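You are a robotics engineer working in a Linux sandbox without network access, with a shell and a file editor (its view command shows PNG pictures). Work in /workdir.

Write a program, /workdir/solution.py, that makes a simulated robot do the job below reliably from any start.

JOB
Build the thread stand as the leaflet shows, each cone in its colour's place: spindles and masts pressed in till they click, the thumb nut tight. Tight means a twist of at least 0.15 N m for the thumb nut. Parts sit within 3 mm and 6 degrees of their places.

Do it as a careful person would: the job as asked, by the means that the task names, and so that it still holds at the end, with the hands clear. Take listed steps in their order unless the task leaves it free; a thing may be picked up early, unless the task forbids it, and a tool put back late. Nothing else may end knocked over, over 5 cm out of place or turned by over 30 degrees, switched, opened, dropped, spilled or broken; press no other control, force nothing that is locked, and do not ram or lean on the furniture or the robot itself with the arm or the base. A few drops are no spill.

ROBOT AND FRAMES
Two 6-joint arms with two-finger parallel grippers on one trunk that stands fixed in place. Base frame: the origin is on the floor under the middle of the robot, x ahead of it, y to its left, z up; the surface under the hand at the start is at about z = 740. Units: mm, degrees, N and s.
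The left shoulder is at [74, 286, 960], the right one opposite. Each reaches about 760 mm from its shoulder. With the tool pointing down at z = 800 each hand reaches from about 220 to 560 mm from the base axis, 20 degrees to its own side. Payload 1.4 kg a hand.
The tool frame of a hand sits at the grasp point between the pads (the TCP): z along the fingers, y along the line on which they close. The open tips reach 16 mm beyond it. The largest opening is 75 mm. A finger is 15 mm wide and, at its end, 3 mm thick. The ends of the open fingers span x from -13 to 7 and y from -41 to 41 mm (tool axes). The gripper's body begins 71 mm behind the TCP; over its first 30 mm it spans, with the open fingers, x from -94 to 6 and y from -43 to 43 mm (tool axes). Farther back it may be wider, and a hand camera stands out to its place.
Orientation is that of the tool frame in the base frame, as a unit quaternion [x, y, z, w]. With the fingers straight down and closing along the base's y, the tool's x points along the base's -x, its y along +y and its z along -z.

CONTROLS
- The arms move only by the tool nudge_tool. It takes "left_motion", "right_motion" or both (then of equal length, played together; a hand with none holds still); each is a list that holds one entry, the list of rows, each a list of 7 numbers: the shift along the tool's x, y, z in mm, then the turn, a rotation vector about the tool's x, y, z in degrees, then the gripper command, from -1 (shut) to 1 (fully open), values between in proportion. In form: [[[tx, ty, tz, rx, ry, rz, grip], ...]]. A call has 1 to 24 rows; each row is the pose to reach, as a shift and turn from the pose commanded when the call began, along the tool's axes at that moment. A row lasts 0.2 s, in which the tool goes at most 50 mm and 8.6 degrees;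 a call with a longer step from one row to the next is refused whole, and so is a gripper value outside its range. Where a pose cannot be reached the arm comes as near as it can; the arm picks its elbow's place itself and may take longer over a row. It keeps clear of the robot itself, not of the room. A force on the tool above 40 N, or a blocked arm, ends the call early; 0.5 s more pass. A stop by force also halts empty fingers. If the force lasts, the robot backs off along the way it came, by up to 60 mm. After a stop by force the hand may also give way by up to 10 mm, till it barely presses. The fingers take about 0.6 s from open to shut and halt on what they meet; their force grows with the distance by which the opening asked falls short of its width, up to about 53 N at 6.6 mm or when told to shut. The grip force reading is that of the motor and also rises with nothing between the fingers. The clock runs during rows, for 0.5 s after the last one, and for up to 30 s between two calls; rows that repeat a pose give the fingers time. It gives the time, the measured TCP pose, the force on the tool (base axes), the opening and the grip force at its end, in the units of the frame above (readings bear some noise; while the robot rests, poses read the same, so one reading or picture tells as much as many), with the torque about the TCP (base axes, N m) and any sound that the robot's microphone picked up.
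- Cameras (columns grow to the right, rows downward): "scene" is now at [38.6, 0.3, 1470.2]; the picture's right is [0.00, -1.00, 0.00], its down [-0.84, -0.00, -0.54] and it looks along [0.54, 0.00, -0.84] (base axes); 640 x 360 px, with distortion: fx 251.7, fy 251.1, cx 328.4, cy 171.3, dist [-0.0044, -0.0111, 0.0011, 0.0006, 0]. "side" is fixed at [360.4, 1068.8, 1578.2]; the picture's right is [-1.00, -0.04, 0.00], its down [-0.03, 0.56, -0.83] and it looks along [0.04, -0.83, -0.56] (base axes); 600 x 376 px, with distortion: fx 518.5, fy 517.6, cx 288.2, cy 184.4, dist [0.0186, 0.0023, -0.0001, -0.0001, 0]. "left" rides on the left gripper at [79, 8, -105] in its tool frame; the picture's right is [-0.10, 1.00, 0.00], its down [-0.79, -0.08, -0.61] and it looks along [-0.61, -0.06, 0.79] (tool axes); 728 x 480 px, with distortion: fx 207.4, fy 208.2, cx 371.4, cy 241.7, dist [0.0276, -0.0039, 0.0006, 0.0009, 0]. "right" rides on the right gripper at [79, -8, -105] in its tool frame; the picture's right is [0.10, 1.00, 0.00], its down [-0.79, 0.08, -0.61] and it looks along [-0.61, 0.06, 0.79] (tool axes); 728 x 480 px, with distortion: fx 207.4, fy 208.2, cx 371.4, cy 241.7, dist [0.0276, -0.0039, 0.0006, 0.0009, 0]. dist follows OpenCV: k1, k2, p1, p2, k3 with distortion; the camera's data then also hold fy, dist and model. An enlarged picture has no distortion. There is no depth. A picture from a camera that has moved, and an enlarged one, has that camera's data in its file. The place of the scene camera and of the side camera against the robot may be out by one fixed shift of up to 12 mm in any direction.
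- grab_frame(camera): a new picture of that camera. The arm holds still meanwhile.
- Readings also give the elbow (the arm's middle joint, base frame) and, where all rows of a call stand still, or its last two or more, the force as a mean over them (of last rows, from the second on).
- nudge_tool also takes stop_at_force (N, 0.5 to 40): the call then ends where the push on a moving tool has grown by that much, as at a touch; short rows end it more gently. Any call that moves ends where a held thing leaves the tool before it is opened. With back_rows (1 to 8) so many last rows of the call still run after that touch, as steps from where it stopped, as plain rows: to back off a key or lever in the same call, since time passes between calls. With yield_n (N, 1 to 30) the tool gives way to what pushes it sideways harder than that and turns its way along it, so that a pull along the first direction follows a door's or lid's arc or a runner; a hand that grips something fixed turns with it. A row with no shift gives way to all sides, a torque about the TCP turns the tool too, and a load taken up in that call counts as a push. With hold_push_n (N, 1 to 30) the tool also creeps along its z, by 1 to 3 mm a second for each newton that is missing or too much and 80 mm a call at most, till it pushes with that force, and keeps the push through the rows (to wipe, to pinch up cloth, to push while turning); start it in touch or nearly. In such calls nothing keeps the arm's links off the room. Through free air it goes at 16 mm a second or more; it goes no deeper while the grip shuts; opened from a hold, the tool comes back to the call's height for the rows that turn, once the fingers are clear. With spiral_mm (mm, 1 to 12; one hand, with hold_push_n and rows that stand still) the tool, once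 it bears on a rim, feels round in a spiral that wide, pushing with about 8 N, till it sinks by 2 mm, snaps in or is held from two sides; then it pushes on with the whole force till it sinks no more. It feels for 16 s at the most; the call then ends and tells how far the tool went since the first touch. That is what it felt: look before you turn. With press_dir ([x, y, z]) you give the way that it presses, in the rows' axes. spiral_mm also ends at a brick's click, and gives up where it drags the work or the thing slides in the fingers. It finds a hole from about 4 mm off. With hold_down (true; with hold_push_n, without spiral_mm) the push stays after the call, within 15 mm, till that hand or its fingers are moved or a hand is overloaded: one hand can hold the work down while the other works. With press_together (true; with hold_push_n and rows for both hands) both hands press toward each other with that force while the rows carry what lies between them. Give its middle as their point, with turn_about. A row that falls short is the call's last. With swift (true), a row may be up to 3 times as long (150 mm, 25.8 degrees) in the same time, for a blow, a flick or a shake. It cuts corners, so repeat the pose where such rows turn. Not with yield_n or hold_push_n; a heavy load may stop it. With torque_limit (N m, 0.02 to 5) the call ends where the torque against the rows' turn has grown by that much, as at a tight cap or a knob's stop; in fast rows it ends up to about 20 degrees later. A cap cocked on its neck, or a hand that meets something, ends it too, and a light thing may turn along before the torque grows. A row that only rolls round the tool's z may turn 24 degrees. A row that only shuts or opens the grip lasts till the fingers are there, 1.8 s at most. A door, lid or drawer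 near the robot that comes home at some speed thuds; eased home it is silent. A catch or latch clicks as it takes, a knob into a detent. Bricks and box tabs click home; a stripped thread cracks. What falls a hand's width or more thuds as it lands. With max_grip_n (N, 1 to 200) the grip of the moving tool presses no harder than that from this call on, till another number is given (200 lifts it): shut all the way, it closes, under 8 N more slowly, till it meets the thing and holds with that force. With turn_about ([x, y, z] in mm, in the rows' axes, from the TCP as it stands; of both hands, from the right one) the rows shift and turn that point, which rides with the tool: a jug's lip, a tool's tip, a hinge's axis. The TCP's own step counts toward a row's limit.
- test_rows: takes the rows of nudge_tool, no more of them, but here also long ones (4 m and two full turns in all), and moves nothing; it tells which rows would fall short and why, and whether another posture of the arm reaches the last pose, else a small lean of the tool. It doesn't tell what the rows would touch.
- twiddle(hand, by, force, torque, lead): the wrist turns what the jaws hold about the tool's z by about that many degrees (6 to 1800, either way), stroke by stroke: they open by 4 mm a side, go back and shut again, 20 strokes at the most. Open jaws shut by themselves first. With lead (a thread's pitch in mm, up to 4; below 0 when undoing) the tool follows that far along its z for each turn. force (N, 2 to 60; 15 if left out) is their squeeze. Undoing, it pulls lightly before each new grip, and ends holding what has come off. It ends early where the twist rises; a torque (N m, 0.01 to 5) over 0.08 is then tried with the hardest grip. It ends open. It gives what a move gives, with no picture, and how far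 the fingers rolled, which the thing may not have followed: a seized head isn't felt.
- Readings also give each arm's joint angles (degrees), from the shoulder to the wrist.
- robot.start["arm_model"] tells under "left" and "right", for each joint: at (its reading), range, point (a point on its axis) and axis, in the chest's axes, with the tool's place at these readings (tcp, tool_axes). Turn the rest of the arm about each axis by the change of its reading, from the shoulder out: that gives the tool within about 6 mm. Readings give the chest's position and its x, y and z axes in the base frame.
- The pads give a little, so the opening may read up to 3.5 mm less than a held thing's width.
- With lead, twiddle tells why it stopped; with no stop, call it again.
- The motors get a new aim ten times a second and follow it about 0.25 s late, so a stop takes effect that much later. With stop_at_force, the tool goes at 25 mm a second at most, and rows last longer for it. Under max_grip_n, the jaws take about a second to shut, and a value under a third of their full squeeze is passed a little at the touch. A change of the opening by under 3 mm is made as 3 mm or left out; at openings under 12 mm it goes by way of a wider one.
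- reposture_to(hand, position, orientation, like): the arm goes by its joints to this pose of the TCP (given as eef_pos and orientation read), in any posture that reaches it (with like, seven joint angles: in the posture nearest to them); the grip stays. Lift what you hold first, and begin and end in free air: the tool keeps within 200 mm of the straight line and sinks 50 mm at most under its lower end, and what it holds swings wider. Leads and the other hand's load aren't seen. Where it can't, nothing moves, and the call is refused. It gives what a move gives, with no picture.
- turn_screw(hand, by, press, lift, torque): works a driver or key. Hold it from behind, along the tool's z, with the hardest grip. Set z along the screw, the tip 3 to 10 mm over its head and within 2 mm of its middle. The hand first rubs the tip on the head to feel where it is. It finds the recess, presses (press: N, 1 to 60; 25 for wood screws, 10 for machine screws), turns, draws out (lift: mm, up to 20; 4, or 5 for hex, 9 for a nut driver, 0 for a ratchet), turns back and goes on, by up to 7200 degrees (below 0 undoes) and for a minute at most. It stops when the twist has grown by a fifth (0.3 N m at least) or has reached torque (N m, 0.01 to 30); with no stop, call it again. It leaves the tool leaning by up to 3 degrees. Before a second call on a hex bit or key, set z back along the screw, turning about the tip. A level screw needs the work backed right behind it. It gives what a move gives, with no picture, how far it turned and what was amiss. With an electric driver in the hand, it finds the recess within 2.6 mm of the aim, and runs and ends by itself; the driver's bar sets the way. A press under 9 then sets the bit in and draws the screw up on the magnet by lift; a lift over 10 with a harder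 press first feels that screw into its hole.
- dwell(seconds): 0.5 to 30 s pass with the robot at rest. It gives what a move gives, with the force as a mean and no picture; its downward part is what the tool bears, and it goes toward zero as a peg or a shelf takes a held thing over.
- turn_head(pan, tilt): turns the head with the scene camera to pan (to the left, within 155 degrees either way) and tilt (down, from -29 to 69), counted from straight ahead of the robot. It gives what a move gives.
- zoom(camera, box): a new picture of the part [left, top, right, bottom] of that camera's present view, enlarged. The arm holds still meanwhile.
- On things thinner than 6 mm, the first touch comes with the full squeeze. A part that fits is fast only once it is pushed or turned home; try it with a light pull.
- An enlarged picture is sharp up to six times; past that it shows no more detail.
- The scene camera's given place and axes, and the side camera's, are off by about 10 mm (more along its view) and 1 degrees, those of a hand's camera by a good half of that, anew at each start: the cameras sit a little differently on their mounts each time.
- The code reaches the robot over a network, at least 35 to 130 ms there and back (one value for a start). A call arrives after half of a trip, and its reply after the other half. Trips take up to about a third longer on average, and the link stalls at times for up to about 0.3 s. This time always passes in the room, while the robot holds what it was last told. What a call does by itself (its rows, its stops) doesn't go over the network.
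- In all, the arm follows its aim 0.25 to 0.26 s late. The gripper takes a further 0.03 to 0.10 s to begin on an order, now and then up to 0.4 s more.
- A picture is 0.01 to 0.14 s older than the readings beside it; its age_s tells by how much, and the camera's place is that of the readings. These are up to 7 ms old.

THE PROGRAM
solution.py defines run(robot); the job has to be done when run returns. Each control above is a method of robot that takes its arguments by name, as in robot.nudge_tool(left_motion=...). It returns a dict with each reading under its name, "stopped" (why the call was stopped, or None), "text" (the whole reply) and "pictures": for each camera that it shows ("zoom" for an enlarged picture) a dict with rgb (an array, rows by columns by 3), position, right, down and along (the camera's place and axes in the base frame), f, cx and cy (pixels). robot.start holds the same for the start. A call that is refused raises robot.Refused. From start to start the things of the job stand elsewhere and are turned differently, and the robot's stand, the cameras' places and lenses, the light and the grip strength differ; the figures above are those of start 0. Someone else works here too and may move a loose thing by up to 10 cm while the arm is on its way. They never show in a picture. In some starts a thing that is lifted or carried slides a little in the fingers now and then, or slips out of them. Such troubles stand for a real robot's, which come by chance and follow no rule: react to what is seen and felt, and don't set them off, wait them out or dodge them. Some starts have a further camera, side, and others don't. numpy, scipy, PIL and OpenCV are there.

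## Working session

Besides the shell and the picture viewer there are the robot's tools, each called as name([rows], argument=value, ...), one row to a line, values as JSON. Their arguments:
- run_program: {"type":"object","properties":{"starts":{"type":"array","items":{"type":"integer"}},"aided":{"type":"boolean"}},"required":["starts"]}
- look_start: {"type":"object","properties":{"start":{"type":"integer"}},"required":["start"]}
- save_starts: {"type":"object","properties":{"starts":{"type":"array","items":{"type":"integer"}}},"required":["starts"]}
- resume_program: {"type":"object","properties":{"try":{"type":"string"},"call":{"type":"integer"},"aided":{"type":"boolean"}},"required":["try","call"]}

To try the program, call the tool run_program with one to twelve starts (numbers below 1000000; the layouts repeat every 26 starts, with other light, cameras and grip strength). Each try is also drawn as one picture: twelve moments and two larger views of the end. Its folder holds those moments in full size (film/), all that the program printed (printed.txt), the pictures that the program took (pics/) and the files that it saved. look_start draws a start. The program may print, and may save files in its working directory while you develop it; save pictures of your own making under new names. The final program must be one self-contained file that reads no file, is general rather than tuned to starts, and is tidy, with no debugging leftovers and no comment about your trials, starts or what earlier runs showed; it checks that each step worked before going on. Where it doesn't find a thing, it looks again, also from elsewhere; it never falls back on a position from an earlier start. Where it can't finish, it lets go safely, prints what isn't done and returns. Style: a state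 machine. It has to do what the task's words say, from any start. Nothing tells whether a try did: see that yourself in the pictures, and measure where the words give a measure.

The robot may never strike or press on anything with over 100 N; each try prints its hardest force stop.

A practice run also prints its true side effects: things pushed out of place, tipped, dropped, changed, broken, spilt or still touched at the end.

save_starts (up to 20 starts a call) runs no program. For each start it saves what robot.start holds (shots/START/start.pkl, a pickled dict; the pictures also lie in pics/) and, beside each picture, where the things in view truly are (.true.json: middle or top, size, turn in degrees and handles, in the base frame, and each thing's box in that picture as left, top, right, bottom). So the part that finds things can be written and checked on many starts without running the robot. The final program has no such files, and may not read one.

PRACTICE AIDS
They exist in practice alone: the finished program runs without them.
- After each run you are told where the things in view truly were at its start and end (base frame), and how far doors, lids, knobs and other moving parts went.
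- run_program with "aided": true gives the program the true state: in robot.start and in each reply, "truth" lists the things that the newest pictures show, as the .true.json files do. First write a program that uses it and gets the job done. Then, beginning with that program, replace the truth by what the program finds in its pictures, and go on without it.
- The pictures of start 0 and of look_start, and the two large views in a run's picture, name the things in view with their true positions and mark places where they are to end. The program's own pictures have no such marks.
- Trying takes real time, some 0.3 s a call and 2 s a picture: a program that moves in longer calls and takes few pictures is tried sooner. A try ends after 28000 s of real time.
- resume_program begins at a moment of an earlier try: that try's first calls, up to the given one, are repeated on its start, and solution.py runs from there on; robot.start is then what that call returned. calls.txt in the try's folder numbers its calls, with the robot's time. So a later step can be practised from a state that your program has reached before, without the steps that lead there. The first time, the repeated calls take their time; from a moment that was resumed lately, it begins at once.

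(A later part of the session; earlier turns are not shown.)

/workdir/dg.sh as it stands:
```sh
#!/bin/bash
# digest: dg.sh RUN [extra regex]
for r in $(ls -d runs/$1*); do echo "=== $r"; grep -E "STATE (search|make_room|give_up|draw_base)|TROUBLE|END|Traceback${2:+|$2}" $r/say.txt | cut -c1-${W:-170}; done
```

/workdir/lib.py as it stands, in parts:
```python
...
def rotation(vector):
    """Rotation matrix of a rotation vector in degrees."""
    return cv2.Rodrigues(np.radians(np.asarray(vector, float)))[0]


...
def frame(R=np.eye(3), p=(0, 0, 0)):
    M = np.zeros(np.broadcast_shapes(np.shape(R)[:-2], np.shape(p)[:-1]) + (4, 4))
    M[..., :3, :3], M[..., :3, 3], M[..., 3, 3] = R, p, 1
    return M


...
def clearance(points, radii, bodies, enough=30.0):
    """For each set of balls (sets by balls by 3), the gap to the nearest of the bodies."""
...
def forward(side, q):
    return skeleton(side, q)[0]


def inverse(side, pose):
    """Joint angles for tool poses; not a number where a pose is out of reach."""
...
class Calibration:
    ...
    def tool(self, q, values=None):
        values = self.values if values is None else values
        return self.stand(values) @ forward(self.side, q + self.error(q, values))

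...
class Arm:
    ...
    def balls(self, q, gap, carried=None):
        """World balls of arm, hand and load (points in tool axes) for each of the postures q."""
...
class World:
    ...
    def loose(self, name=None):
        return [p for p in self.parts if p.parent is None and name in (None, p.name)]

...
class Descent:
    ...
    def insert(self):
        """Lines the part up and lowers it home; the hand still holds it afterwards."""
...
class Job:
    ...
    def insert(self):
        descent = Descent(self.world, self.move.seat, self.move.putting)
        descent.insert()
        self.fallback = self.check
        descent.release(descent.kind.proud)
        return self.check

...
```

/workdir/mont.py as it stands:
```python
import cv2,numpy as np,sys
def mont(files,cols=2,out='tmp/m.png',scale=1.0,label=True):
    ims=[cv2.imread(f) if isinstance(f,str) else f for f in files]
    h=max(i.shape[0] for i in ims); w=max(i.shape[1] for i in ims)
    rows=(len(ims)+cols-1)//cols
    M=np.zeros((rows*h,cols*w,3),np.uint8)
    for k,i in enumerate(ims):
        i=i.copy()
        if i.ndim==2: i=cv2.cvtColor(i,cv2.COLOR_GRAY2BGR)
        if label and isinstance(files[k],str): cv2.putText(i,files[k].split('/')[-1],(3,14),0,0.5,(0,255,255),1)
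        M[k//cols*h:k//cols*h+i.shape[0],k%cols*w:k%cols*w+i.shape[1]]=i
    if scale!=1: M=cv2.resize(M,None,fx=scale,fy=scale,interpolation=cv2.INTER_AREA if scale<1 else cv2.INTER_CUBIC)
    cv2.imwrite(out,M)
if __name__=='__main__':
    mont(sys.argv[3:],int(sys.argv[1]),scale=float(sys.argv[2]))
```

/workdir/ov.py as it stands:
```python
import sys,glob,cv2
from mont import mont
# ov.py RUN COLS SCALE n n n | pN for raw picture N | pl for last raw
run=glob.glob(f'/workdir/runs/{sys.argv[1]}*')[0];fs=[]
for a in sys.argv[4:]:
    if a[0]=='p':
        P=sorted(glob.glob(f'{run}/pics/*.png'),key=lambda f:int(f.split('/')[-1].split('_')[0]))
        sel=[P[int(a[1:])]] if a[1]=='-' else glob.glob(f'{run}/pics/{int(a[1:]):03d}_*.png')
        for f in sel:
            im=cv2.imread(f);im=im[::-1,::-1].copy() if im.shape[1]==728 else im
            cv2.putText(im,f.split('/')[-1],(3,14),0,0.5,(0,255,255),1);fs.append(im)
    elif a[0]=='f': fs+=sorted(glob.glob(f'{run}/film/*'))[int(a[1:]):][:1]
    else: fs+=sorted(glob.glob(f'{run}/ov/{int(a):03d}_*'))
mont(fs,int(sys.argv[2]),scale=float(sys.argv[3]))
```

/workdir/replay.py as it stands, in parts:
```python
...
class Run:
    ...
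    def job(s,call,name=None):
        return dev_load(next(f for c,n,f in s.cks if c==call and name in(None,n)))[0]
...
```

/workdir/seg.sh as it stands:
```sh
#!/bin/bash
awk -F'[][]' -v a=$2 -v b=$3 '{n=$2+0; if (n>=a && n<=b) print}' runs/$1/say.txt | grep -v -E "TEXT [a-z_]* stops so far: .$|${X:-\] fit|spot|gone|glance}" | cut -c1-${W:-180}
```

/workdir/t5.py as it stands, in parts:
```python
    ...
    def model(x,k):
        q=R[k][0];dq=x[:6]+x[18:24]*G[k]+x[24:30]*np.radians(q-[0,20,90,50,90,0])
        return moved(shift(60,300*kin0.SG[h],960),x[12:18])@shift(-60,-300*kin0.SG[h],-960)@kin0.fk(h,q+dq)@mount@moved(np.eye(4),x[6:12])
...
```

run_program(starts=[80,112,113,114,115,117,118,119,120,121,123,125], aided=true)

```text
start 80: the program ran to its end; ended at 1519 s after 797 calls; force stops 0; side effects: none; picture: runs/032_start80/film.png
truly, at the start (base frame, mm): cone dish middle [445.0, 172.0, 754.0], turned 157.0 degrees; cone holder middle [602.0, 256.0, 771.0], turned -58.0 degrees; navy thread cone middle [678.0, 447.0, 801.0], turned -165.0 degrees; cone dish middle [688.0, 282.0, 754.0], turned 2.0 degrees; cone holder middle [484.0, 398.0, 771.0], turned -4.0 degrees; pink thread cone middle [425.0, 547.0, 792.0], turned -156.0 degrees; cone dish middle [390.0, 288.0, 754.0], turned -86.0 degrees; cone holder middle [430.0, -8.0, 771.0], turned 71.0 degrees; yellow thread cone middle [549.0, 513.0, 792.0], turned 150.0 degrees; thread guide middle [646.0, -294.0, 757.0], turned 123.0 degrees; spacer collar middle [430.0, -315.0, 761.0], turned -90.0 degrees; spindle middle [430.0, -140.0, 802.0], turned -90.0 degrees; spindle middle [430.0, -195.0, 802.0], turned -90.0 degrees; spindle middle [430.0, -250.0,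 802.0], turned -90.0 degrees; black mast middle [505.0, -150.0, 818.0], turned -90.0 degrees; silver mast middle [505.0, -225.0, 826.0], turned -90.0 degrees
truly, at the end (base frame, mm): cone dish middle [550.0, 136.0, 774.0], turned 158.0 degrees; cone holder middle [550.0, 51.0, 795.0], turned -79.0 degrees; navy thread cone middle [549.0, 135.0, 825.0], turned 157.0 degrees; cone dish middle [550.0, 51.0, 774.0], turned -6.0 degrees; cone holder middle [550.0, -34.0, 795.0], turned -46.0 degrees; pink thread cone middle [551.0, 50.0, 825.0], turned 146.0 degrees; cone dish middle [551.0, -34.0, 774.0], turned -124.0 degrees; cone holder middle [550.0, 135.0, 795.0], turned 111.0 degrees; yellow thread cone middle [551.0, -34.0, 825.0], turned 122.0 degrees; thread guide middle [585.0, 51.0, 1002.0], turned -92.0 degrees; spacer collar middle [617.0, 50.0, 1014.0], turned -33.0 degrees; spindle middle [550.0, 51.0, 805.0], turned -62.0 degrees; spindle middle [550.0, 136.0, 805.0], turned -49.0 degrees; spindle middle [550.0, -34.0, 805.0], turned -70.0 degrees; black mast middle [617.0, 51.0, 838.0], turned -89.0 degrees; silver mast middle [617.0, 51.0, 956.0], turned -90.0 degrees
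The thread stand is built and its nut is tight.

start 112: the program ran to its end; ended at 1307 s after 731 calls; force stops 0; side effects: none; picture: runs/032_start112/film.png
truly, at the start (base frame, mm): cone dish middle [458.0, 261.0, 754.0], turned -123.0 degrees; cone holder middle [563.0, 401.0, 762.0], turned 144.0 degrees; navy thread cone middle [564.0, 317.0, 801.0], turned 115.0 degrees; cone dish middle [385.0, 434.0, 745.0], turned 1.0 degrees; cone holder middle [500.0, 417.0, 762.0], turned -103.0 degrees; pink thread cone middle [361.0, 282.0, 801.0], turned 26.0 degrees; cone dish middle [391.0, 40.0, 754.0], turned 84.0 degrees; cone holder middle [330.0, 361.0, 771.0], turned 130.0 degrees; yellow thread cone middle [466.0, 154.0, 801.0], turned -97.0 degrees; thread guide middle [562.0, -421.0, 757.0], turned -168.0 degrees; spacer collar middle [380.0, -415.0, 761.0], turned -90.0 degrees; spindle middle [380.0, -240.0, 802.0], turned -90.0 degrees; spindle middle [380.0, -295.0, 802.0], turned -90.0 degrees; spindle middle [380.0, -350.0, 802.0], turned -90.0 degrees; black mast middle [455.0, -250.0, 818.0], turned -90.0 degrees; silver mast middle [455.0, -325.0, 826.0], turned -90.0 degrees
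truly, at the end (base frame, mm): cone dish middle [498.0, -134.0, 774.0], turned 137.0 degrees; cone holder middle [498.0, -49.0, 795.0], turned 87.0 degrees; navy thread cone middle [498.0, 35.0, 825.0], turned 84.0 degrees; cone dish middle [499.0, 35.0, 774.0], turned -37.0 degrees; cone holder middle [498.0, 35.0, 795.0], turned -147.0 degrees; pink thread cone middle [498.0, -50.0, 825.0], turned -13.0 degrees; cone dish middle [498.0, -50.0, 774.0], turned 53.0 degrees; cone holder middle [498.0, -135.0, 795.0], turned 135.0 degrees; yellow thread cone middle [499.0, -134.0, 825.0], turned -127.0 degrees; thread guide middle [534.0, -49.0, 1002.0], turned -92.0 degrees; spacer collar middle [566.0, -51.0, 1014.0], turned -74.0 degrees; spindle middle [499.0, -50.0, 805.0], turned -69.0 degrees; spindle middle [499.0, 35.0, 805.0], turned -60.0 degrees; spindle middle [499.0, -135.0, 805.0], turned -69.0 degrees; black mast middle [566.0, -50.0, 838.0], turned -90.0 degrees; silver mast middle [566.0, -50.0, 956.0], turned -91.0 degrees
The thread stand is built and its nut is tight.

start 113: the program ran to its end; ended at 1332 s after 703 calls; force stops 0; side effects: none; picture: runs/032_start113/film.png
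truly, at the start (base frame, mm): cone dish middle [625.0, 140.0, 754.0], turned 140.0 degrees; cone holder middle [393.0, 369.0, 771.0], turned -175.0 degrees; navy thread cone middle [737.0, 393.0, 792.0], turned 72.0 degrees; cone dish middle [511.0, 221.0, 754.0], turned 100.0 degrees; cone holder middle [528.0, 145.0, 771.0], turned -86.0 degrees; pink thread cone middle [342.0, 60.0, 801.0], turned 58.0 degrees; cone dish middle [386.0, -58.0, 754.0], turned 9.0 degrees; cone holder middle [434.0, 250.0, 771.0], turned -114.0 degrees; yellow thread cone middle [727.0, 239.0, 762.0], turned 100.0 degrees; thread guide middle [553.0, -301.0, 757.0], turned 93.0 degrees; spacer collar middle [380.0, -415.0, 761.0], turned -90.0 degrees; spindle middle [380.0, -240.0, 802.0], turned -90.0 degrees; spindle middle [380.0, -295.0, 802.0], turned -90.0 degrees; spindle middle [380.0, -350.0, 802.0], turned -90.0 degrees; black mast middle [455.0, -250.0, 818.0], turned -90.0 degrees; silver mast middle [455.0, -325.0, 826.0], turned -90.0 degrees
truly, at the end (base frame, mm): cone dish middle [500.0, -50.0, 774.0], turned 150.0 degrees; cone holder middle [499.0, -134.0, 795.0], turned 114.0 degrees; navy thread cone middle [501.0, 35.0, 825.0], turned 32.0 degrees; cone dish middle [499.0, 36.0, 774.0], turned 68.0 degrees; cone holder middle [499.0, -50.0, 795.0], turned -135.0 degrees; pink thread cone middle [500.0, -51.0, 825.0], turned 26.0 degrees; cone dish middle [499.0, -135.0, 774.0], turned -13.0 degrees; cone holder middle [500.0, 35.0, 795.0], turned -125.0 degrees; yellow thread cone middle [499.0, -133.0, 825.0], turned 11.0 degrees; thread guide middle [535.0, -49.0, 1002.0], turned -92.0 degrees; spacer collar middle [567.0, -51.0, 1014.0], turned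 -14.0 degrees; spindle middle [500.0, -50.0, 805.0], turned -60.0 degrees; spindle middle [500.0, 35.0, 805.0], turned -50.0 degrees; spindle middle [499.0, -135.0, 805.0], turned -68.0 degrees; black mast middle [566.0, -50.0, 838.0], turned -89.0 degrees; silver mast middle [566.0, -50.0, 956.0], turned -90.0 degrees
The thread stand is built and its nut is tight.

start 114: the program ran to its end; ended at 1457 s after 794 calls; force stops 0; side effects: none; picture: runs/032_start114/film.png
truly, at the start (base frame, mm): cone dish middle [414.0, 148.0, 754.0], turned 64.0 degrees; cone holder middle [455.0, 234.0, 771.0], turned -155.0 degrees; navy thread cone middle [521.0, 403.0, 792.0], turned 110.0 degrees; cone dish middle [418.0, 389.0, 751.0], turned -157.0 degrees; cone holder middle [755.0, 266.0, 762.0], turned 68.0 degrees; pink thread cone middle [592.0, 137.0, 801.0], turned 72.0 degrees; cone dish middle [704.0, 436.0, 745.0], turned -174.0 degrees; cone holder middle [416.0, 64.0, 771.0], turned -27.0 degrees; yellow thread cone middle [630.0, 280.0, 801.0], turned -112.0 degrees; thread guide middle [683.0, -384.0, 759.0], turned 118.0 degrees; spacer collar middle [430.0, -415.0, 761.0], turned -90.0 degrees; spindle middle [430.0, -240.0, 802.0], turned -90.0 degrees; spindle middle [430.0, -295.0, 802.0], turned -90.0 degrees; spindle middle [430.0, -350.0, 802.0], turned -90.0 degrees; black mast middle [505.0, -250.0, 818.0], turned -90.0 degrees; silver mast middle [505.0, -325.0, 826.0], turned -90.0 degrees
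truly, at the end (base frame, mm): cone dish middle [532.0, -50.0, 774.0], turned 24.0 degrees; cone holder middle [531.0, 35.0, 795.0], turned -166.0 degrees; navy thread cone middle [532.0, 35.0, 825.0], turned 69.0 degrees; cone dish middle [532.0, -135.0, 774.0], turned 145.0 degrees; cone holder middle [532.0, -134.0, 795.0], turned 34.0 degrees; pink thread cone middle [531.0, -51.0, 825.0], turned 51.0 degrees; cone dish middle [530.0, 35.0, 774.0], turned 122.0 degrees; cone holder middle [531.0, -50.0, 795.0], turned -55.0 degrees; yellow thread cone middle [532.0, -135.0, 825.0], turned -140.0 degrees; thread guide middle [566.0, -48.0, 1002.0], turned -92.0 degrees; spacer collar middle [599.0, -50.0, 1014.0], turned -47.0 degrees; spindle middle [531.0, -50.0, 805.0], turned -80.0 degrees; spindle middle [530.0, 35.0, 805.0], turned -59.0 degrees; spindle middle [532.0, -135.0, 805.0], turned -59.0 degrees; black mast middle [598.0, -49.0, 838.0], turned -89.0 degrees; silver mast middle [598.0, -49.0, 956.0], turned -90.0 degrees
The thread stand is built and its nut is tight.

start 115: the program ran to its end; ended at 1555 s after 866 calls; force stops 0; side effects: none; picture: runs/032_start115/film.png
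truly, at the start (base frame, mm): cone dish middle [451.0, 60.0, 754.0], turned 6.0 degrees; cone holder middle [419.0, 137.0, 771.0], turned -112.0 degrees; navy thread cone middle [468.0, 446.0, 762.0], turned -168.0 degrees; cone dish middle [525.0, 274.0, 754.0], turned 89.0 degrees; cone holder middle [428.0, 274.0, 771.0], turned 105.0 degrees; pink thread cone middle [594.0, 356.0, 801.0], turned 89.0 degrees; cone dish middle [744.0, 217.0, 745.0], turned 80.0 degrees; cone holder middle [410.0, -26.0, 771.0], turned -108.0 degrees; yellow thread cone middle [676.0, 340.0, 801.0], turned -89.0 degrees; thread guide middle [606.0, -299.0, 757.0], turned 109.0 degrees; spacer collar middle [430.0, -415.0, 761.0], turned -90.0 degrees; spindle middle [430.0, -240.0, 802.0], turned -90.0 degrees; spindle middle [430.0, -295.0, 802.0], turned -90.0 degrees; spindle middle [430.0, -350.0, 802.0], turned -90.0 degrees; black mast middle [505.0, -250.0, 818.0], turned -90.0 degrees; silver mast middle [505.0, -325.0, 826.0], turned -90.0 degrees
truly, at the end (base frame, mm): cone dish middle [549.0, -50.0, 774.0], turned -13.0 degrees; cone holder middle [550.0, 35.0, 795.0], turned -147.0 degrees; navy thread cone middle [550.0, 36.0, 825.0], turned 2.0 degrees; cone dish middle [549.0, 35.0, 774.0], turned 81.0 degrees; cone holder middle [551.0, -135.0, 795.0], turned 57.0 degrees; pink thread cone middle [549.0, -48.0, 825.0], turned 37.0 degrees; cone dish middle [551.0, -136.0, 774.0], turned 72.0 degrees; cone holder middle [549.0, -50.0, 795.0], turned -101.0 degrees; yellow thread cone middle [551.0, -137.0, 825.0], turned -119.0 degrees; thread guide middle [585.0, -49.0, 1002.0], turned -92.0 degrees; spindle middle [550.0, -50.0, 805.0], turned -81.0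 degrees; spindle middle [550.0, 35.0, 805.0], turned -61.0 degrees; spindle middle [550.0, -135.0, 805.0], turned -59.0 degrees; black mast middle [617.0, -50.0, 838.0], turned -89.0 degrees; silver mast middle [617.0, -50.0, 956.0], turned -90.0 degrees; thumb nut middle [617.0, -50.0, 1025.0], turned -29.0 degrees
The thread stand is built and its nut is tight.

start 117: the program ran to its end; ended at 1456 s after 772 calls; force stops 0; side effects: none; picture: runs/032_start117/film.png
truly, at the start (base frame, mm): cone dish middle [343.0, 327.0, 753.0], turned -29.0 degrees; cone holder middle [609.0, 154.0, 771.0], turned 169.0 degrees; navy thread cone middle [459.0, 370.0, 792.0], turned 88.0 degrees; cone dish middle [778.0, 240.0, 745.0], turned -158.0 degrees; cone holder middle [398.0, 171.0, 771.0], turned 45.0 degrees; pink thread cone middle [392.0, -26.0, 801.0], turned -49.0 degrees; cone dish middle [480.0, 94.0, 754.0], turned -90.0 degrees; cone holder middle [332.0, 182.0, 771.0], turned -35.0 degrees; yellow thread cone middle [530.0, 207.0, 801.0], turned 179.0 degrees; thread guide middle [508.0, -490.0, 757.0], turned 36.0 degrees; spacer collar middle [380.0, -465.0, 761.0], turned -90.0 degrees; spindle middle [380.0, -290.0, 802.0], turned -90.0 degrees; spindle middle [380.0, -345.0, 802.0], turned -90.0 degrees; spindle middle [380.0, -400.0, 802.0], turned -90.0 degrees; black mast middle [455.0, -300.0, 818.0], turned -90.0 degrees; silver mast middle [455.0, -375.0, 826.0], turned -90.0 degrees
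truly, at the end (base frame, mm): cone dish middle [500.0, -14.0, 774.0], turned -164.0 degrees; cone holder middle [499.0, -185.0, 795.0], turned 112.0 degrees; navy thread cone middle [499.0, -15.0, 825.0], turned -158.0 degrees; cone dish middle [500.0, -186.0, 774.0], turned -171.0 degrees; cone holder middle [500.0, -15.0, 795.0], turned 32.0 degrees; pink thread cone middle [499.0, -98.0, 825.0], turned -49.0 degrees; cone dish middle [499.0, -100.0, 774.0], turned -87.0 degrees; cone holder middle [499.0, -100.0, 795.0], turned -79.0 degrees; yellow thread cone middle [498.0, -185.0, 825.0], turned 139.0 degrees; thread guide middle [534.0, -99.0, 1002.0], turned -92.0 degrees; spindle middle [499.0, -185.0, 805.0], turned -81.0 degrees; spindle middle [500.0, -15.0, 805.0], turned -48.0 degrees; spindle middle [499.0, -100.0, 805.0], turned -49.0 degrees; black mast middle [566.0, -100.0, 838.0], turned -90.0 degrees; silver mast middle [566.0, -100.0, 956.0], turned -90.0 degrees; thumb nut middle [566.0, -100.0, 1025.0], turned -161.0 degrees
The thread stand is built and its nut is tight.

start 118: the program ran to its end; ended at 1497 s after 803 calls; force stops 0; side effects: none; picture: runs/032_start118/film.png
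truly, at the start (base frame, mm): cone dish middle [430.0, 186.0, 754.0], turned 170.0 degrees; cone holder middle [395.0, 274.0, 771.0], turned 58.0 degrees; navy thread cone middle [465.0, 10.0, 801.0], turned 179.0 degrees; cone dish middle [517.0, 377.0, 753.0], turned -6.0 degrees; cone holder middle [379.0, 53.0, 771.0], turned -123.0 degrees; pink thread cone middle [674.0, 142.0, 801.0], turned -148.0 degrees; cone dish middle [609.0, 287.0, 754.0], turned 95.0 degrees; cone holder middle [441.0, -127.0, 771.0], turned -112.0 degrees; yellow thread cone middle [786.0, 356.0, 762.0], turned -104.0 degrees; thread guide middle [657.0, -368.0, 757.0], turned -163.0 degrees; spacer collar middle [430.0, -415.0, 761.0], turned -90.0 degrees; spindle middle [430.0, -240.0, 802.0], turned -90.0 degrees; spindle middle [430.0, -295.0, 802.0], turned -90.0 degrees; spindle middle [430.0, -350.0, 802.0], turned -90.0 degrees; black mast middle [505.0, -250.0, 818.0], turned -90.0 degrees; silver mast middle [505.0, -325.0, 826.0], turned -90.0 degrees
truly, at the end (base frame, mm): cone dish middle [550.0, -50.0, 774.0], turned 118.0 degrees; cone holder middle [549.0, -135.0, 795.0], turned 22.0 degrees; navy thread cone middle [550.0, 35.0, 825.0], turned -172.0 degrees; cone dish middle [549.0, -134.0, 774.0], turned -87.0 degrees; cone holder middle [550.0, -50.0, 795.0], turned -146.0 degrees; pink thread cone middle [550.0, -51.0, 825.0], turned 171.0 degrees; cone dish middle [551.0, 35.0, 774.0], turned 35.0 degrees; cone holder middle [550.0, 36.0, 795.0], turned -91.0 degrees; yellow thread cone middle [548.0, -135.0, 825.0], turned -99.0 degrees; thread guide middle [585.0, -49.0, 1002.0], turned -92.0 degrees; spacer collar middle [618.0, -51.0, 1014.0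], turned -53.0 degrees; spindle middle [550.0, -50.0, 805.0], turned -79.0 degrees; spindle middle [550.0, -135.0, 805.0], turned -72.0 degrees; spindle middle [550.0, 35.0, 805.0], turned -48.0 degrees; black mast middle [617.0, -50.0, 838.0], turned -90.0 degrees; silver mast middle [617.0, -50.0, 956.0], turned -90.0 degrees
The thread stand is built and its nut is tight.

start 119: the program ran to its end; ended at 1640 s after 851 calls; force stops 0; side effects: none; picture: runs/032_start119/film.png
truly, at the start (base frame, mm): cone dish middle [530.0, 320.0, 754.0], turned -90.0 degrees; cone holder middle [720.0, 122.0, 754.0], turned 102.0 degrees; navy thread cone middle [534.0, 140.0, 801.0], turned -64.0 degrees; cone dish middle [525.0, 412.0, 745.0], turned -17.0 degrees; cone holder middle [679.0, 20.0, 771.0], turned 117.0 degrees; pink thread cone middle [571.0, 234.0, 801.0], turned -161.0 degrees; cone dish middle [383.0, -50.0, 754.0], turned 13.0 degrees; cone holder middle [457.0, 61.0, 771.0], turned -156.0 degrees; yellow thread cone middle [785.0, 242.0, 792.0], turned 3.0 degrees; thread guide middle [655.0, -364.0, 757.0], turned 24.0 degrees; spacer collar middle [430.0, -415.0, 761.0], turned -90.0 degrees; spindle middle [430.0, -240.0, 802.0], turned -90.0 degrees; spindle middle [430.0, -295.0, 802.0], turned -90.0 degrees; spindle middle [430.0, -350.0, 802.0], turned -90.0 degrees; black mast middle [505.0, -250.0, 818.0], turned -90.0 degrees; silver mast middle [505.0, -325.0, 826.0], turned -90.0 degrees
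truly, at the end (base frame, mm): cone dish middle [550.0, -135.0, 774.0], turned -122.0 degrees; cone holder middle [549.0, -135.0, 795.0], turned 33.0 degrees; navy thread cone middle [549.0, 35.0, 825.0], turned -76.0 degrees; cone dish middle [549.0, 35.0, 774.0], turned -47.0 degrees; cone holder middle [549.0, 36.0, 795.0], turned 138.0 degrees; pink thread cone middle [549.0, -49.0, 825.0], turned 168.0 degrees; cone dish middle [549.0, -49.0, 774.0], turned 14.0 degrees; cone holder middle [549.0, -50.0, 795.0], turned -156.0 degrees; yellow thread cone middle [551.0, -135.0, 825.0], turned -15.0 degrees; thread guide middle [585.0, -49.0, 1002.0], turned -92.0 degrees; spacer collar middle [617.0, -50.0, 1014.0], turned -44.0 degrees; spindle middle [550.0, -50.0, 805.0], turned -81.0 degrees; spindle middle [550.0, 35.0, 805.0], turned -60.0 degrees; spindle middle [550.0, -135.0, 805.0], turned -58.0 degrees; black mast middle [617.0, -50.0, 838.0], turned -89.0 degrees; silver mast middle [617.0, -50.0, 956.0], turned -90.0 degrees
The thread stand is built and its nut is tight.

start 120: the program ran to its end; ended at 872 s after 582 calls; force stops 0; side effects: none; picture: runs/032_start120/film.png
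truly, at the start (base frame, mm): cone dish middle [496.0, 193.0, 754.0], turned -69.0 degrees; cone holder middle [392.0, 138.0, 771.0], turned -16.0 degrees; navy thread cone middle [756.0, 245.0, 792.0], turned 82.0 degrees; cone dish middle [389.0, 38.0, 754.0], turned -99.0 degrees; cone holder middle [361.0, 316.0, 771.0], turned -17.0 degrees; pink thread cone middle [584.0, 367.0, 792.0], turned -169.0 degrees; cone dish middle [375.0, -128.0, 754.0], turned 108.0 degrees; cone holder middle [484.0, 303.0, 771.0], turned 156.0 degrees; yellow thread cone middle [586.0, 146.0, 801.0], turned -76.0 degrees; thread guide middle [600.0, -472.0, 757.0], turned 134.0 degrees; spacer collar middle [380.0, -465.0, 761.0], turned -90.0 degrees; spindle middle [380.0, -290.0, 802.0], turned -90.0 degrees; spindle middle [380.0, -345.0, 802.0], turned -90.0 degrees; spindle middle [380.0, -400.0, 802.0], turned -90.0 degrees; black mast middle [455.0, -300.0, 818.0], turned -90.0 degrees; silver mast middle [455.0, -375.0, 826.0], turned -90.0 degrees
truly, at the end (base frame, mm): cone dish middle [500.0, -186.0, 774.0], turned -108.0 degrees; cone holder middle [500.0, -100.0, 795.0], turned -43.0 degrees; navy thread cone middle [847.0, 225.0, 762.0], turned 64.0 degrees; cone dish middle [500.0, -100.0, 774.0], turned -119.0 degrees; cone holder middle [499.0, -185.0, 795.0], turned -89.0 degrees; pink thread cone middle [501.0, -98.0, 825.0], turned 141.0 degrees; cone dish middle [500.0, -15.0, 774.0], turned 118.0 degrees; cone holder middle [500.0, -15.0, 795.0], turned 104.0 degrees; yellow thread cone middle [499.0, -184.0, 825.0], turned -98.0 degrees; thread guide middle [600.0, -472.0, 757.0], turned 134.0 degrees; spacer collar middle [380.0, -465.0,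 761.0], turned -90.0 degrees; spindle middle [500.0, -185.0, 805.0], turned -68.0 degrees; spindle middle [500.0, -15.0, 805.0], turned -49.0 degrees; spindle middle [500.0, -100.0, 805.0], turned -72.0 degrees; black mast middle [455.0, -300.0, 818.0], turned -90.0 degrees; silver mast middle [455.0, -375.0, 826.0], turned -90.0 degrees
Stopped because no navy cone was found.
Not fitted: navy cone, black mast, silver mast, guide, collar, nut. The nut is not tight.

start 121: the program ran to its end; ended at 1427 s after 820 calls; force stops 0; side effects: none; picture: runs/032_start121/film.png
truly, at the start (base frame, mm): cone dish middle [749.0, 260.0, 745.0], turned 19.0 degrees; cone holder middle [665.0, 223.0, 762.0], turned -171.0 degrees; navy thread cone middle [486.0, 231.0, 801.0], turned 57.0 degrees; cone dish middle [403.0, -40.0, 754.0], turned -89.0 degrees; cone holder middle [344.0, 391.0, 766.0], turned -96.0 degrees; pink thread cone middle [452.0, 360.0, 801.0], turned 42.0 degrees; cone dish middle [515.0, 136.0, 754.0], turned -89.0 degrees; cone holder middle [368.0, 123.0, 771.0], turned -160.0 degrees; yellow thread cone middle [600.0, 446.0, 792.0], turned -153.0 degrees; thread guide middle [588.0, -400.0, 757.0], turned 113.0 degrees; spacer collar middle [380.0, -415.0, 761.0], turned -90.0 degrees; spindle middle [380.0, -240.0, 802.0], turned -90.0 degrees; spindle middle [380.0, -295.0, 802.0], turned -90.0 degrees; spindle middle [380.0, -350.0, 802.0], turned -90.0 degrees; black mast middle [455.0, -250.0, 818.0], turned -90.0 degrees; silver mast middle [455.0, -325.0, 826.0], turned -90.0 degrees
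truly, at the end (base frame, mm): cone dish middle [500.0, -135.0, 774.0], turned -35.0 degrees; cone holder middle [500.0, 35.0, 795.0], turned -176.0 degrees; navy thread cone middle [499.0, 34.0, 825.0], turned 37.0 degrees; cone dish middle [500.0, -51.0, 774.0], turned -68.0 degrees; cone holder middle [500.0, -134.0, 795.0], turned 134.0 degrees; pink thread cone middle [498.0, -51.0, 825.0], turned -8.0 degrees; cone dish middle [500.0, 34.0, 774.0], turned -99.0 degrees; cone holder middle [500.0, -50.0, 795.0], turned 170.0 degrees; yellow thread cone middle [499.0, -134.0, 825.0], turned 177.0 degrees; thread guide middle [535.0, -49.0, 1002.0], turned -92.0 degrees; spacer collar middle [568.0, -51.0, 1014.0], turned -25.0 degrees; spindle middle [500.0, -50.0, 805.0], turned -42.0 degrees; spindle middle [500.0, 35.0, 805.0], turned -73.0 degrees; spindle middle [500.0, -135.0, 805.0], turned -72.0 degrees; black mast middle [567.0, -50.0, 838.0], turned -90.0 degrees; silver mast middle [567.0, -50.0, 956.0], turned -90.0 degrees
The thread stand is built and its nut is tight.

start 123: the program ran to its end; ended at 1556 s after 882 calls; force stops 0; side effects: none; picture: runs/032_start123/film.png
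truly, at the start (base frame, mm): cone dish middle [787.0, 347.0, 745.0], turned -162.0 degrees; cone holder middle [610.0, 307.0, 771.0], turned -158.0 degrees; navy thread cone middle [544.0, 243.0, 801.0], turned -2.0 degrees; cone dish middle [543.0, 151.0, 754.0], turned -51.0 degrees; cone holder middle [672.0, 179.0, 771.0], turned 89.0 degrees; pink thread cone middle [417.0, -63.0, 801.0], turned 165.0 degrees; cone dish middle [457.0, 55.0, 754.0], turned 168.0 degrees; cone holder middle [449.0, 257.0, 771.0], turned 67.0 degrees; yellow thread cone middle [457.0, 413.0, 792.0], turned -6.0 degrees; thread guide middle [640.0, -357.0, 757.0], turned 162.0 degrees; spacer collar middle [430.0, -415.0, 761.0], turned -90.0 degrees; spindle middle [430.0, -240.0, 802.0], turned -90.0 degrees; spindle middle [430.0, -295.0, 802.0], turned -90.0 degrees; spindle middle [430.0, -350.0, 802.0], turned -90.0 degrees; black mast middle [505.0, -250.0, 818.0], turned -90.0 degrees; silver mast middle [505.0, -325.0, 826.0], turned -90.0 degrees
truly, at the end (base frame, mm): cone dish middle [550.0, -135.0, 774.0], turned 175.0 degrees; cone holder middle [549.0, -134.0, 795.0], turned 112.0 degrees; navy thread cone middle [549.0, 35.0, 825.0], turned -30.0 degrees; cone dish middle [549.0, -50.0, 774.0], turned -61.0 degrees; cone holder middle [549.0, -50.0, 795.0], turned 70.0 degrees; pink thread cone middle [549.0, -49.0, 825.0], turned 175.0 degrees; cone dish middle [550.0, 35.0, 774.0], turned 171.0 degrees; cone holder middle [549.0, 35.0, 795.0], turned 68.0 degrees; yellow thread cone middle [550.0, -135.0, 825.0], turned -55.0 degrees; thread guide middle [585.0, -49.0, 1002.0], turned -91.0 degrees; spacer collar middle [617.0, -50.0, 1014.0], turned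 -55.0 degrees; spindle middle [550.0, -50.0, 805.0], turned -71.0 degrees; spindle middle [550.0, 35.0, 805.0], turned -40.0 degrees; spindle middle [550.0, -135.0, 805.0], turned -59.0 degrees; black mast middle [617.0, -50.0, 838.0], turned -89.0 degrees; silver mast middle [617.0, -50.0, 956.0], turned -90.0 degrees
The thread stand is built and its nut is tight.

start 125: the program ran to its end; ended at 1286 s after 638 calls; force stops 0; side effects: none; picture: runs/032_start125/film.png
truly, at the start (base frame, mm): cone dish middle [490.0, 227.0, 754.0], turned 96.0 degrees; cone holder middle [384.0, 287.0, 771.0], turned 33.0 degrees; navy thread cone middle [361.0, 78.0, 801.0], turned -35.0 degrees; cone dish middle [612.0, 344.0, 750.0], turned 177.0 degrees; cone holder middle [557.0, 79.0, 771.0], turned 69.0 degrees; pink thread cone middle [349.0, -21.0, 801.0], turned -72.0 degrees; cone dish middle [512.0, 353.0, 745.0], turned -108.0 degrees; cone holder middle [459.0, 152.0, 771.0], turned -112.0 degrees; yellow thread cone middle [382.0, 176.0, 801.0], turned 174.0 degrees; thread guide middle [626.0, -425.0, 757.0], turned -176.0 degrees; spacer collar middle [380.0, -465.0, 761.0], turned -90.0 degrees; spindle middle [380.0, -290.0, 802.0], turned -90.0 degrees; spindle middle [380.0, -345.0, 802.0], turned -90.0 degrees; spindle middle [380.0, -400.0, 802.0], turned -90.0 degrees; black mast middle [455.0, -300.0, 818.0], turned -90.0 degrees; silver mast middle [455.0, -375.0, 826.0], turned -90.0 degrees
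truly, at the end (base frame, mm): cone dish middle [500.0, -100.0, 774.0], turned 34.0 degrees; cone holder middle [500.0, -185.0, 795.0], turned -1.0 degrees; navy thread cone middle [499.0, -15.0, 825.0], turned -87.0 degrees; cone dish middle [499.0, -15.0, 774.0], turned 108.0 degrees; cone holder middle [499.0, -15.0, 795.0], turned 77.0 degrees; pink thread cone middle [501.0, -99.0, 825.0], turned -64.0 degrees; cone dish middle [499.0, -184.0, 774.0], turned 170.0 degrees; cone holder middle [500.0, -100.0, 795.0], turned -152.0 degrees; yellow thread cone middle [499.0, -186.0, 825.0], turned 132.0 degrees; thread guide middle [535.0, -99.0, 1002.0], turned -92.0 degrees; spacer collar middle [567.0, -101.0, 1014.0], turned -22.0 degrees; spindle middle [500.0, -185.0, 805.0], turned -92.0 degrees; spindle middle [500.0, -15.0, 805.0], turned -50.0 degrees; spindle middle [500.0, -100.0, 805.0], turned -72.0 degrees; black mast middle [567.0, -100.0, 838.0], turned -89.0 degrees; silver mast middle [567.0, -100.0, 956.0], turned -91.0 degrees
The thread stand is built and its nut is tight.
```

```bash
cd /workdir; ./dg.sh 032 | grep -v -E "draw_base|END"; grep -n -E "navy" runs/032_start120/say.txt | cut -c1-170 | head -30
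```

```text
=== runs/032_start112
[425] TROUBLE Setback('the right arm was stopped: stopped in row 7 (right hand): the held thing left the tool; the commanded pose is now the measured one')
=== runs/032_start113
[332] TROUBLE Setback('the cone lies otherwise than planned for')
=== runs/032_start114
[235] TROUBLE Setback('the dish does not go into its place')
[308] STATE make_room tries 1 t 544.5
=== runs/032_start115
[207] STATE make_room tries 1 t 340.7
[320] TROUBLE Lost('the holder is not where it was last seen')
=== runs/032_start117
[166] TROUBLE Setback('the dish does not sit in its place')
[210] TROUBLE Setback('the dish does not sit in its place')
[231] STATE make_room tries 1 t 398.0
=== runs/032_start118
[323] TROUBLE Setback('the left arm was stopped: stopped in row 6 (left hand): the held thing left the tool; the commanded pose is now the measured one')
[380] TROUBLE Setback('the left arm cannot reach')
[403] TROUBLE Setback('the cone lies otherwise than planned for')
=== runs/032_start119
[266] TROUBLE Lost('the holder is not where it was last seen')
[285] STATE search tries 2 t 541.2
[294] STATE make_room tries 3 t 576.0
[294] TROUBLE Lost('the holder cannot be gripped where it seems to lie')
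[312] STATE search tries 4 t 585.8
[317] STATE make_room tries 5 t 610.3
[317] TROUBLE Lost('the holder cannot be gripped where it seems to lie')
[335] STATE search tries 6 t 620.5
=== runs/032_start120
[325] TROUBLE Lost('the navy cone is not where it was last seen')
[367] STATE make_room tries 1 t 645.4
[367] TROUBLE Lost('the navy cone cannot be gripped where it seems to lie')
[385] STATE make_room tries 3 t 652.4
[385] TROUBLE Lost('the navy cone cannot be gripped where it seems to lie')
[402] STATE search tries 4 t 657.0
[449] TROUBLE Setback('no navy cone was found')
[467] STATE search tries 9 t 728.3
[514] TROUBLE Setback('no navy cone was found')
[532] STATE search tries 14 t 800.6
[579] TROUBLE Setback('no navy cone was found')
[579] STATE give_up tries 19 t 865.1
=== runs/032_start121
[227] STATE make_room tries 1 t 326.6
[324] TROUBLE Setback('the holder lies otherwise than planned for')
[382] TROUBLE Setback('no free way for the left arm')
[514] TROUBLE Setback('the right arm was stopped: stopped in row 6 (right hand): the held thing left the tool; the commanded pose is now the measured one')
=== runs/032_start123
[207] STATE make_room tries 1 t 348.6
[212] TROUBLE Setback('the left arm cannot reach')
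[232] STATE make_room tries 3 t 370.0
[263] STATE make_room tries 4 t 412.6
=== runs/032_start125
=== runs/032_start80
[417] TROUBLE Setback('the right arm cannot reach')
29:[28] spot navy cone [804. 260. 749.] 0.7 1.1 [748.86 241.57 739.97] 0.0
350:[321] MOVE navy cone [748.86 241.57 740.02] 0 l p25 az-10 d0 $1.1 -> seat l p25 az-30 d0 $1.0
355:[325] TROUBLE Lost('the navy cone is not where it was last seen')
359:[343] spot navy cone [842. 226. 749.] 0.65 1.06 [883.64 199.37 768.44] 95.0
388:[367] TROUBLE Lost('the navy cone cannot be gripped where it seems to lie')
392:[385] spot navy cone [840. 228. 749.] 0.65 0.76 [883.53 199.4  768.43] 95.0
393:[385] spot navy cone [402. 478. 749.] 0.08 0.0 [0. 0. 0.] 0.0
397:[385] TROUBLE Lost('the navy cone cannot be gripped where it seems to lie')
401:[402] spot navy cone [840. 228. 749.] 0.65 0.45 [883.62 199.34 768.43] 95.0
402:[402] spot navy cone [404. 478. 749.] 0.08 0.0 [0. 0. 0.] 0.0
403:[402] spot navy cone [894. 214. 749.] 0.65 0.45 [884.62 199.34 768.3 ] 95.0
404:[402] spot navy cone [840. 228. 749.] 0.65 0.45 [883.62 199.34 768.43] 95.0
405:[402] spot navy cone [404. 478. 749.] 0.08 0.0 [0. 0. 0.] 0.0
406:[402] spot navy cone [894. 214. 749.] 0.65 0.45 [884.62 199.34 768.3 ] 95.0
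407:[402] SURVEY base [ 491.47 -102.89  749.01] missing ['navy cone'] clutter 6
414:[425] spot navy cone [768. 228. 749.] 0.06 0.0 [0. 0. 0.] 0.0
415:[425] spot navy cone [768. 228. 749.] 0.06 0.0 [0. 0. 0.] 0.0
420:[449] spot navy cone [402. 480. 749.] 0.24 0.54 [438.38 381.2  768.34] 95.0
421:[449] spot navy cone [402. 480. 749.] 0.24 0.54 [438.38 381.2  768.34] 95.0
422:[449] TROUBLE Setback('no navy cone was found')
426:[467] spot navy cone [842. 226. 749.] 0.66 0.46 [883.61 199.37 768.43] 95.0
427:[467] spot navy cone [404. 478. 749.] 0.08 0.0 [0. 0. 0.] 0.0
428:[467] spot navy cone [842. 226. 749.] 0.66 0.46 [883.61 199.37 768.43] 95.0
429:[467] spot navy cone [404. 478. 749.] 0.08 0.0 [0. 0. 0.] 0.0
430:[467] SURVEY base [ 490.47 -102.89  749.01] missing ['navy cone'] clutter 7
441:[514] spot navy cone [406. 460. 749.] 0.09 0.0 [0. 0. 0.] 0.0
442:[514] spot navy cone [406. 460. 749.] 0.09 0.0 [0. 0. 0.] 0.0
443:[514] TROUBLE Setback('no navy cone was found')
447:[532] spot navy cone [842. 226. 749.] 0.66 0.47 [883.6  199.34 768.43] 95.0
448:[532] spot navy cone [404. 478. 749.] 0.08 0.0 [0. 0. 0.] 0.0
```

```bash
cd /workdir; X='zzz' ./seg.sh 032_start120 318 345 | grep -v spot; python3 - <<'E'
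import sys
sys.path.insert(0,'/workdir')
from replay import *
r=Run('032_start120')
print({k:v.split('/')[-1] for k,v in r.pics.items() if 318<k<328})
for k in range(320,328):
    c,a,rep,o=r.log[k-1]
    if c=='nudge_tool': print(k,[x for x in a],rep['left_eef_pos'],rep['left_ft_force'],rep['left_finger_gap'],rep['text'].count('heard'))
E
ls runs/032_start120/ov | awk -F_ '$1>=77 && $1<=90' | tr '\n' ' '
```

```text
[319] STATE check tries 1 t 584.5
[320] fit77 locate sup 0.87/1185 lens[0.1 0.2 0.2 0.0 -0.0 0.1] base[-0.1 -0.3 0.0 -0.0 -0.0 -0.1]
[320] measured cone [0.84, 0.83] 0
[320] fit78 cone sup 0.84/197 cone[0.0 0.0 0.0 0.0 0.0 0.0]
[320] SEATED pink cone True [ 0.39  2.32 -0.2 ] 0.3 yaw -49.8 584.5 T[501.0, -98.0, 825.0] y141.0 t0
[320] STATE choose tries 0 t 584.5
[321] glance 
[321] STATE take tries 1 t 584.5
[321] MOVE navy cone [748.86 241.57 740.02] 0 l p25 az-10 d0 $1.1 -> seat l p25 az-30 d0 $1.0
[324] fit79 locate sup 0.00/0 lens[0.0 0.0 0.0 0.0 0.0 0.0] base[0.0 0.0 0.0 0.0 0.0 0.0]
[325] fit80 locate sup 0.97/27 lens[-0.1 -0.1 -0.3 -0.1 0.1 0.1] base[0.0 0.0 0.0 0.0 0.0 0.0]
[325] measured cone [0.14, 0.34] 1
[325] fit81 cone sup 0.34/189 cone[0.0 0.0 0.0 0.0 0.0 0.0]
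[325] TROUBLE Lost('the navy cone is not where it was last seen')
[325] STATE recover tries 2 t 592.0
[326] STATE survey tries 2 t 594.4
[343] gone []
[343] SURVEY base [ 491.46 -103.28  749.01] missing [] clutter 5
[343] STATE choose tries 2 t 598.9
[343] STATE take tries 3 t 598.9
[343] MOVE yellow cone [583.11 144.3  749.91] 3 r p30 az30 d0 $0.9 -> seat r p32 az10 d0 $0.8
{320: '360_zoom.png', 321: '361_zoom.png', 324: '364_zoom.png', 325: '365_left.png'}
322 ['left_motion'] [712.9, 254.7, 825.9] [-4.8, 0.1, 0.6] 65.7 0
323 ['left_motion'] [720.1, 252.2, 819.0] [-0.8, 0.2, 0.5] 65.7 0
327 ['left_motion'] [271.0, 502.9, 1030.2] [0.7, 0.8, 0.0] 65.7 0
077_0_locate.jpg 078_0_cone.jpg 079_0_locate.jpg 080_0_locate.jpg 080_1_locate.jpg 081_0_cone.jpg 082_0_locate.jpg 083_0_cone.jpg 084_0_cone.jpg 085_0_locate.jpg 086_0_cone.jpg 087_0_locate.jpg 088_0_cone.jpg 089_0_locate.jpg 090_0_locate.jpg 
```

```bash
cd /workdir; python3 ov.py 032_start120 2 1.0 p361 p364 p365 81; python3 - <<'E'
import sys
sys.path.insert(0,'/workdir')
from replay import *
r=Run('032_start120')
for k in (322,323):
    c,a,rep,o=r.log[k-1];print(k,len(a['left_motion'][0]),rep['time'],rep['text'][-300:])
print(r.log[320][2].get('time'),r.log[319][2].get('time'))
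j=r.job(320,'choose');w=j.world;arm=w.arms[0]
print(arm.tool.at,arm.q)
# path
T0=forward(1,r.log[320][3][0])
for k in (322,323):
    T0=forward(1,r.log[k-2][3][0])
    for row in r.log[k-1][1]['left_motion'][0]:
        T=T0@frame(rotation(row[3:6]),row[:3]);q=inverse(1,T)
        cone=w.loose('navy cone')[0]
        print(k,arm.model.tool(q)[:3,3].round(),clearance(*arm.balls(q[None],65),[cone],200)[0].round(),end=' | ')
E
```

```text
322 24 591.0 rce: 0.1
right_joint angles: [-43.6, -9.1, 0.0, 102.4, 61.2, 88.6, -3.1]
right_elbow: [44.1, -284.7, 1221.0]
left joints allow a turn about the tool's z of: [110.0, -120.0]
chest position: [0.2, -0.1, 959.8]
chest axes: [[1.0, 0.0, 0.0], [0.0, 1.0, 0.0], [0.0, 0.0, 1.0]]
head pan, tilt: [-0.1, 55.0]
323 2 592.0 rce: 0.0
right_joint angles: [-43.6, -9.1, 0.0, 102.4, 61.2, 88.6, -3.1]
right_elbow: [44.1, -284.7, 1221.0]
left joints allow a turn about the tool's z of: [110.0, -120.0]
chest position: [0.2, -0.1, 959.8]
chest axes: [[1.0, 0.0, 0.0], [0.0, 1.0, 0.0], [0.0, 0.0, 1.0]]
head pan, tilt: [-0.1, 55.0]
None None
[470.27 -80.4  882.91] [41.42 38.05 89.11  4.4  91.4   1.71]
322 [467. -77. 901.] 200 | 322 [459. -70. 928.] 200 | 322 [449. -61. 954.] 200 | 322 [438. -52. 979.] 200 | 322 [ 426.  -41. 1003.] 200 | 322 [ 413.  -29. 1026.] 200 | 322 [ 406.  -23. 1037.] 200 | 322 [ 423.  -20. 1029.] 200 | 322 [ 452.   -9. 1019.] 200 | 322 [ 480.    6. 1008.] 200 | 322 [507.  22. 997.] 200 | 322 [532.  40. 986.] 200 | 322 [555.  61. 974.] 200 | 322 [577.  83. 962.] 185 | 322 [597. 106. 950.] 154 | 322 [615. 131. 938.] 125 | 322 [631. 157. 925.] 96 | 322 [645. 184. 913.] 72 | 322 [657. 212. 900.] 56 | 322 [667. 240. 887.] 50 | 322 [671. 255. 881.] 54 | 322 [678. 254. 873.] 47 | 322 [691. 252. 857.] 36 | 322 [702. 250. 840.] 26 | 323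 [472. -82. 876.] 200 | 323 [472. -82. 876.] 200 | 
```

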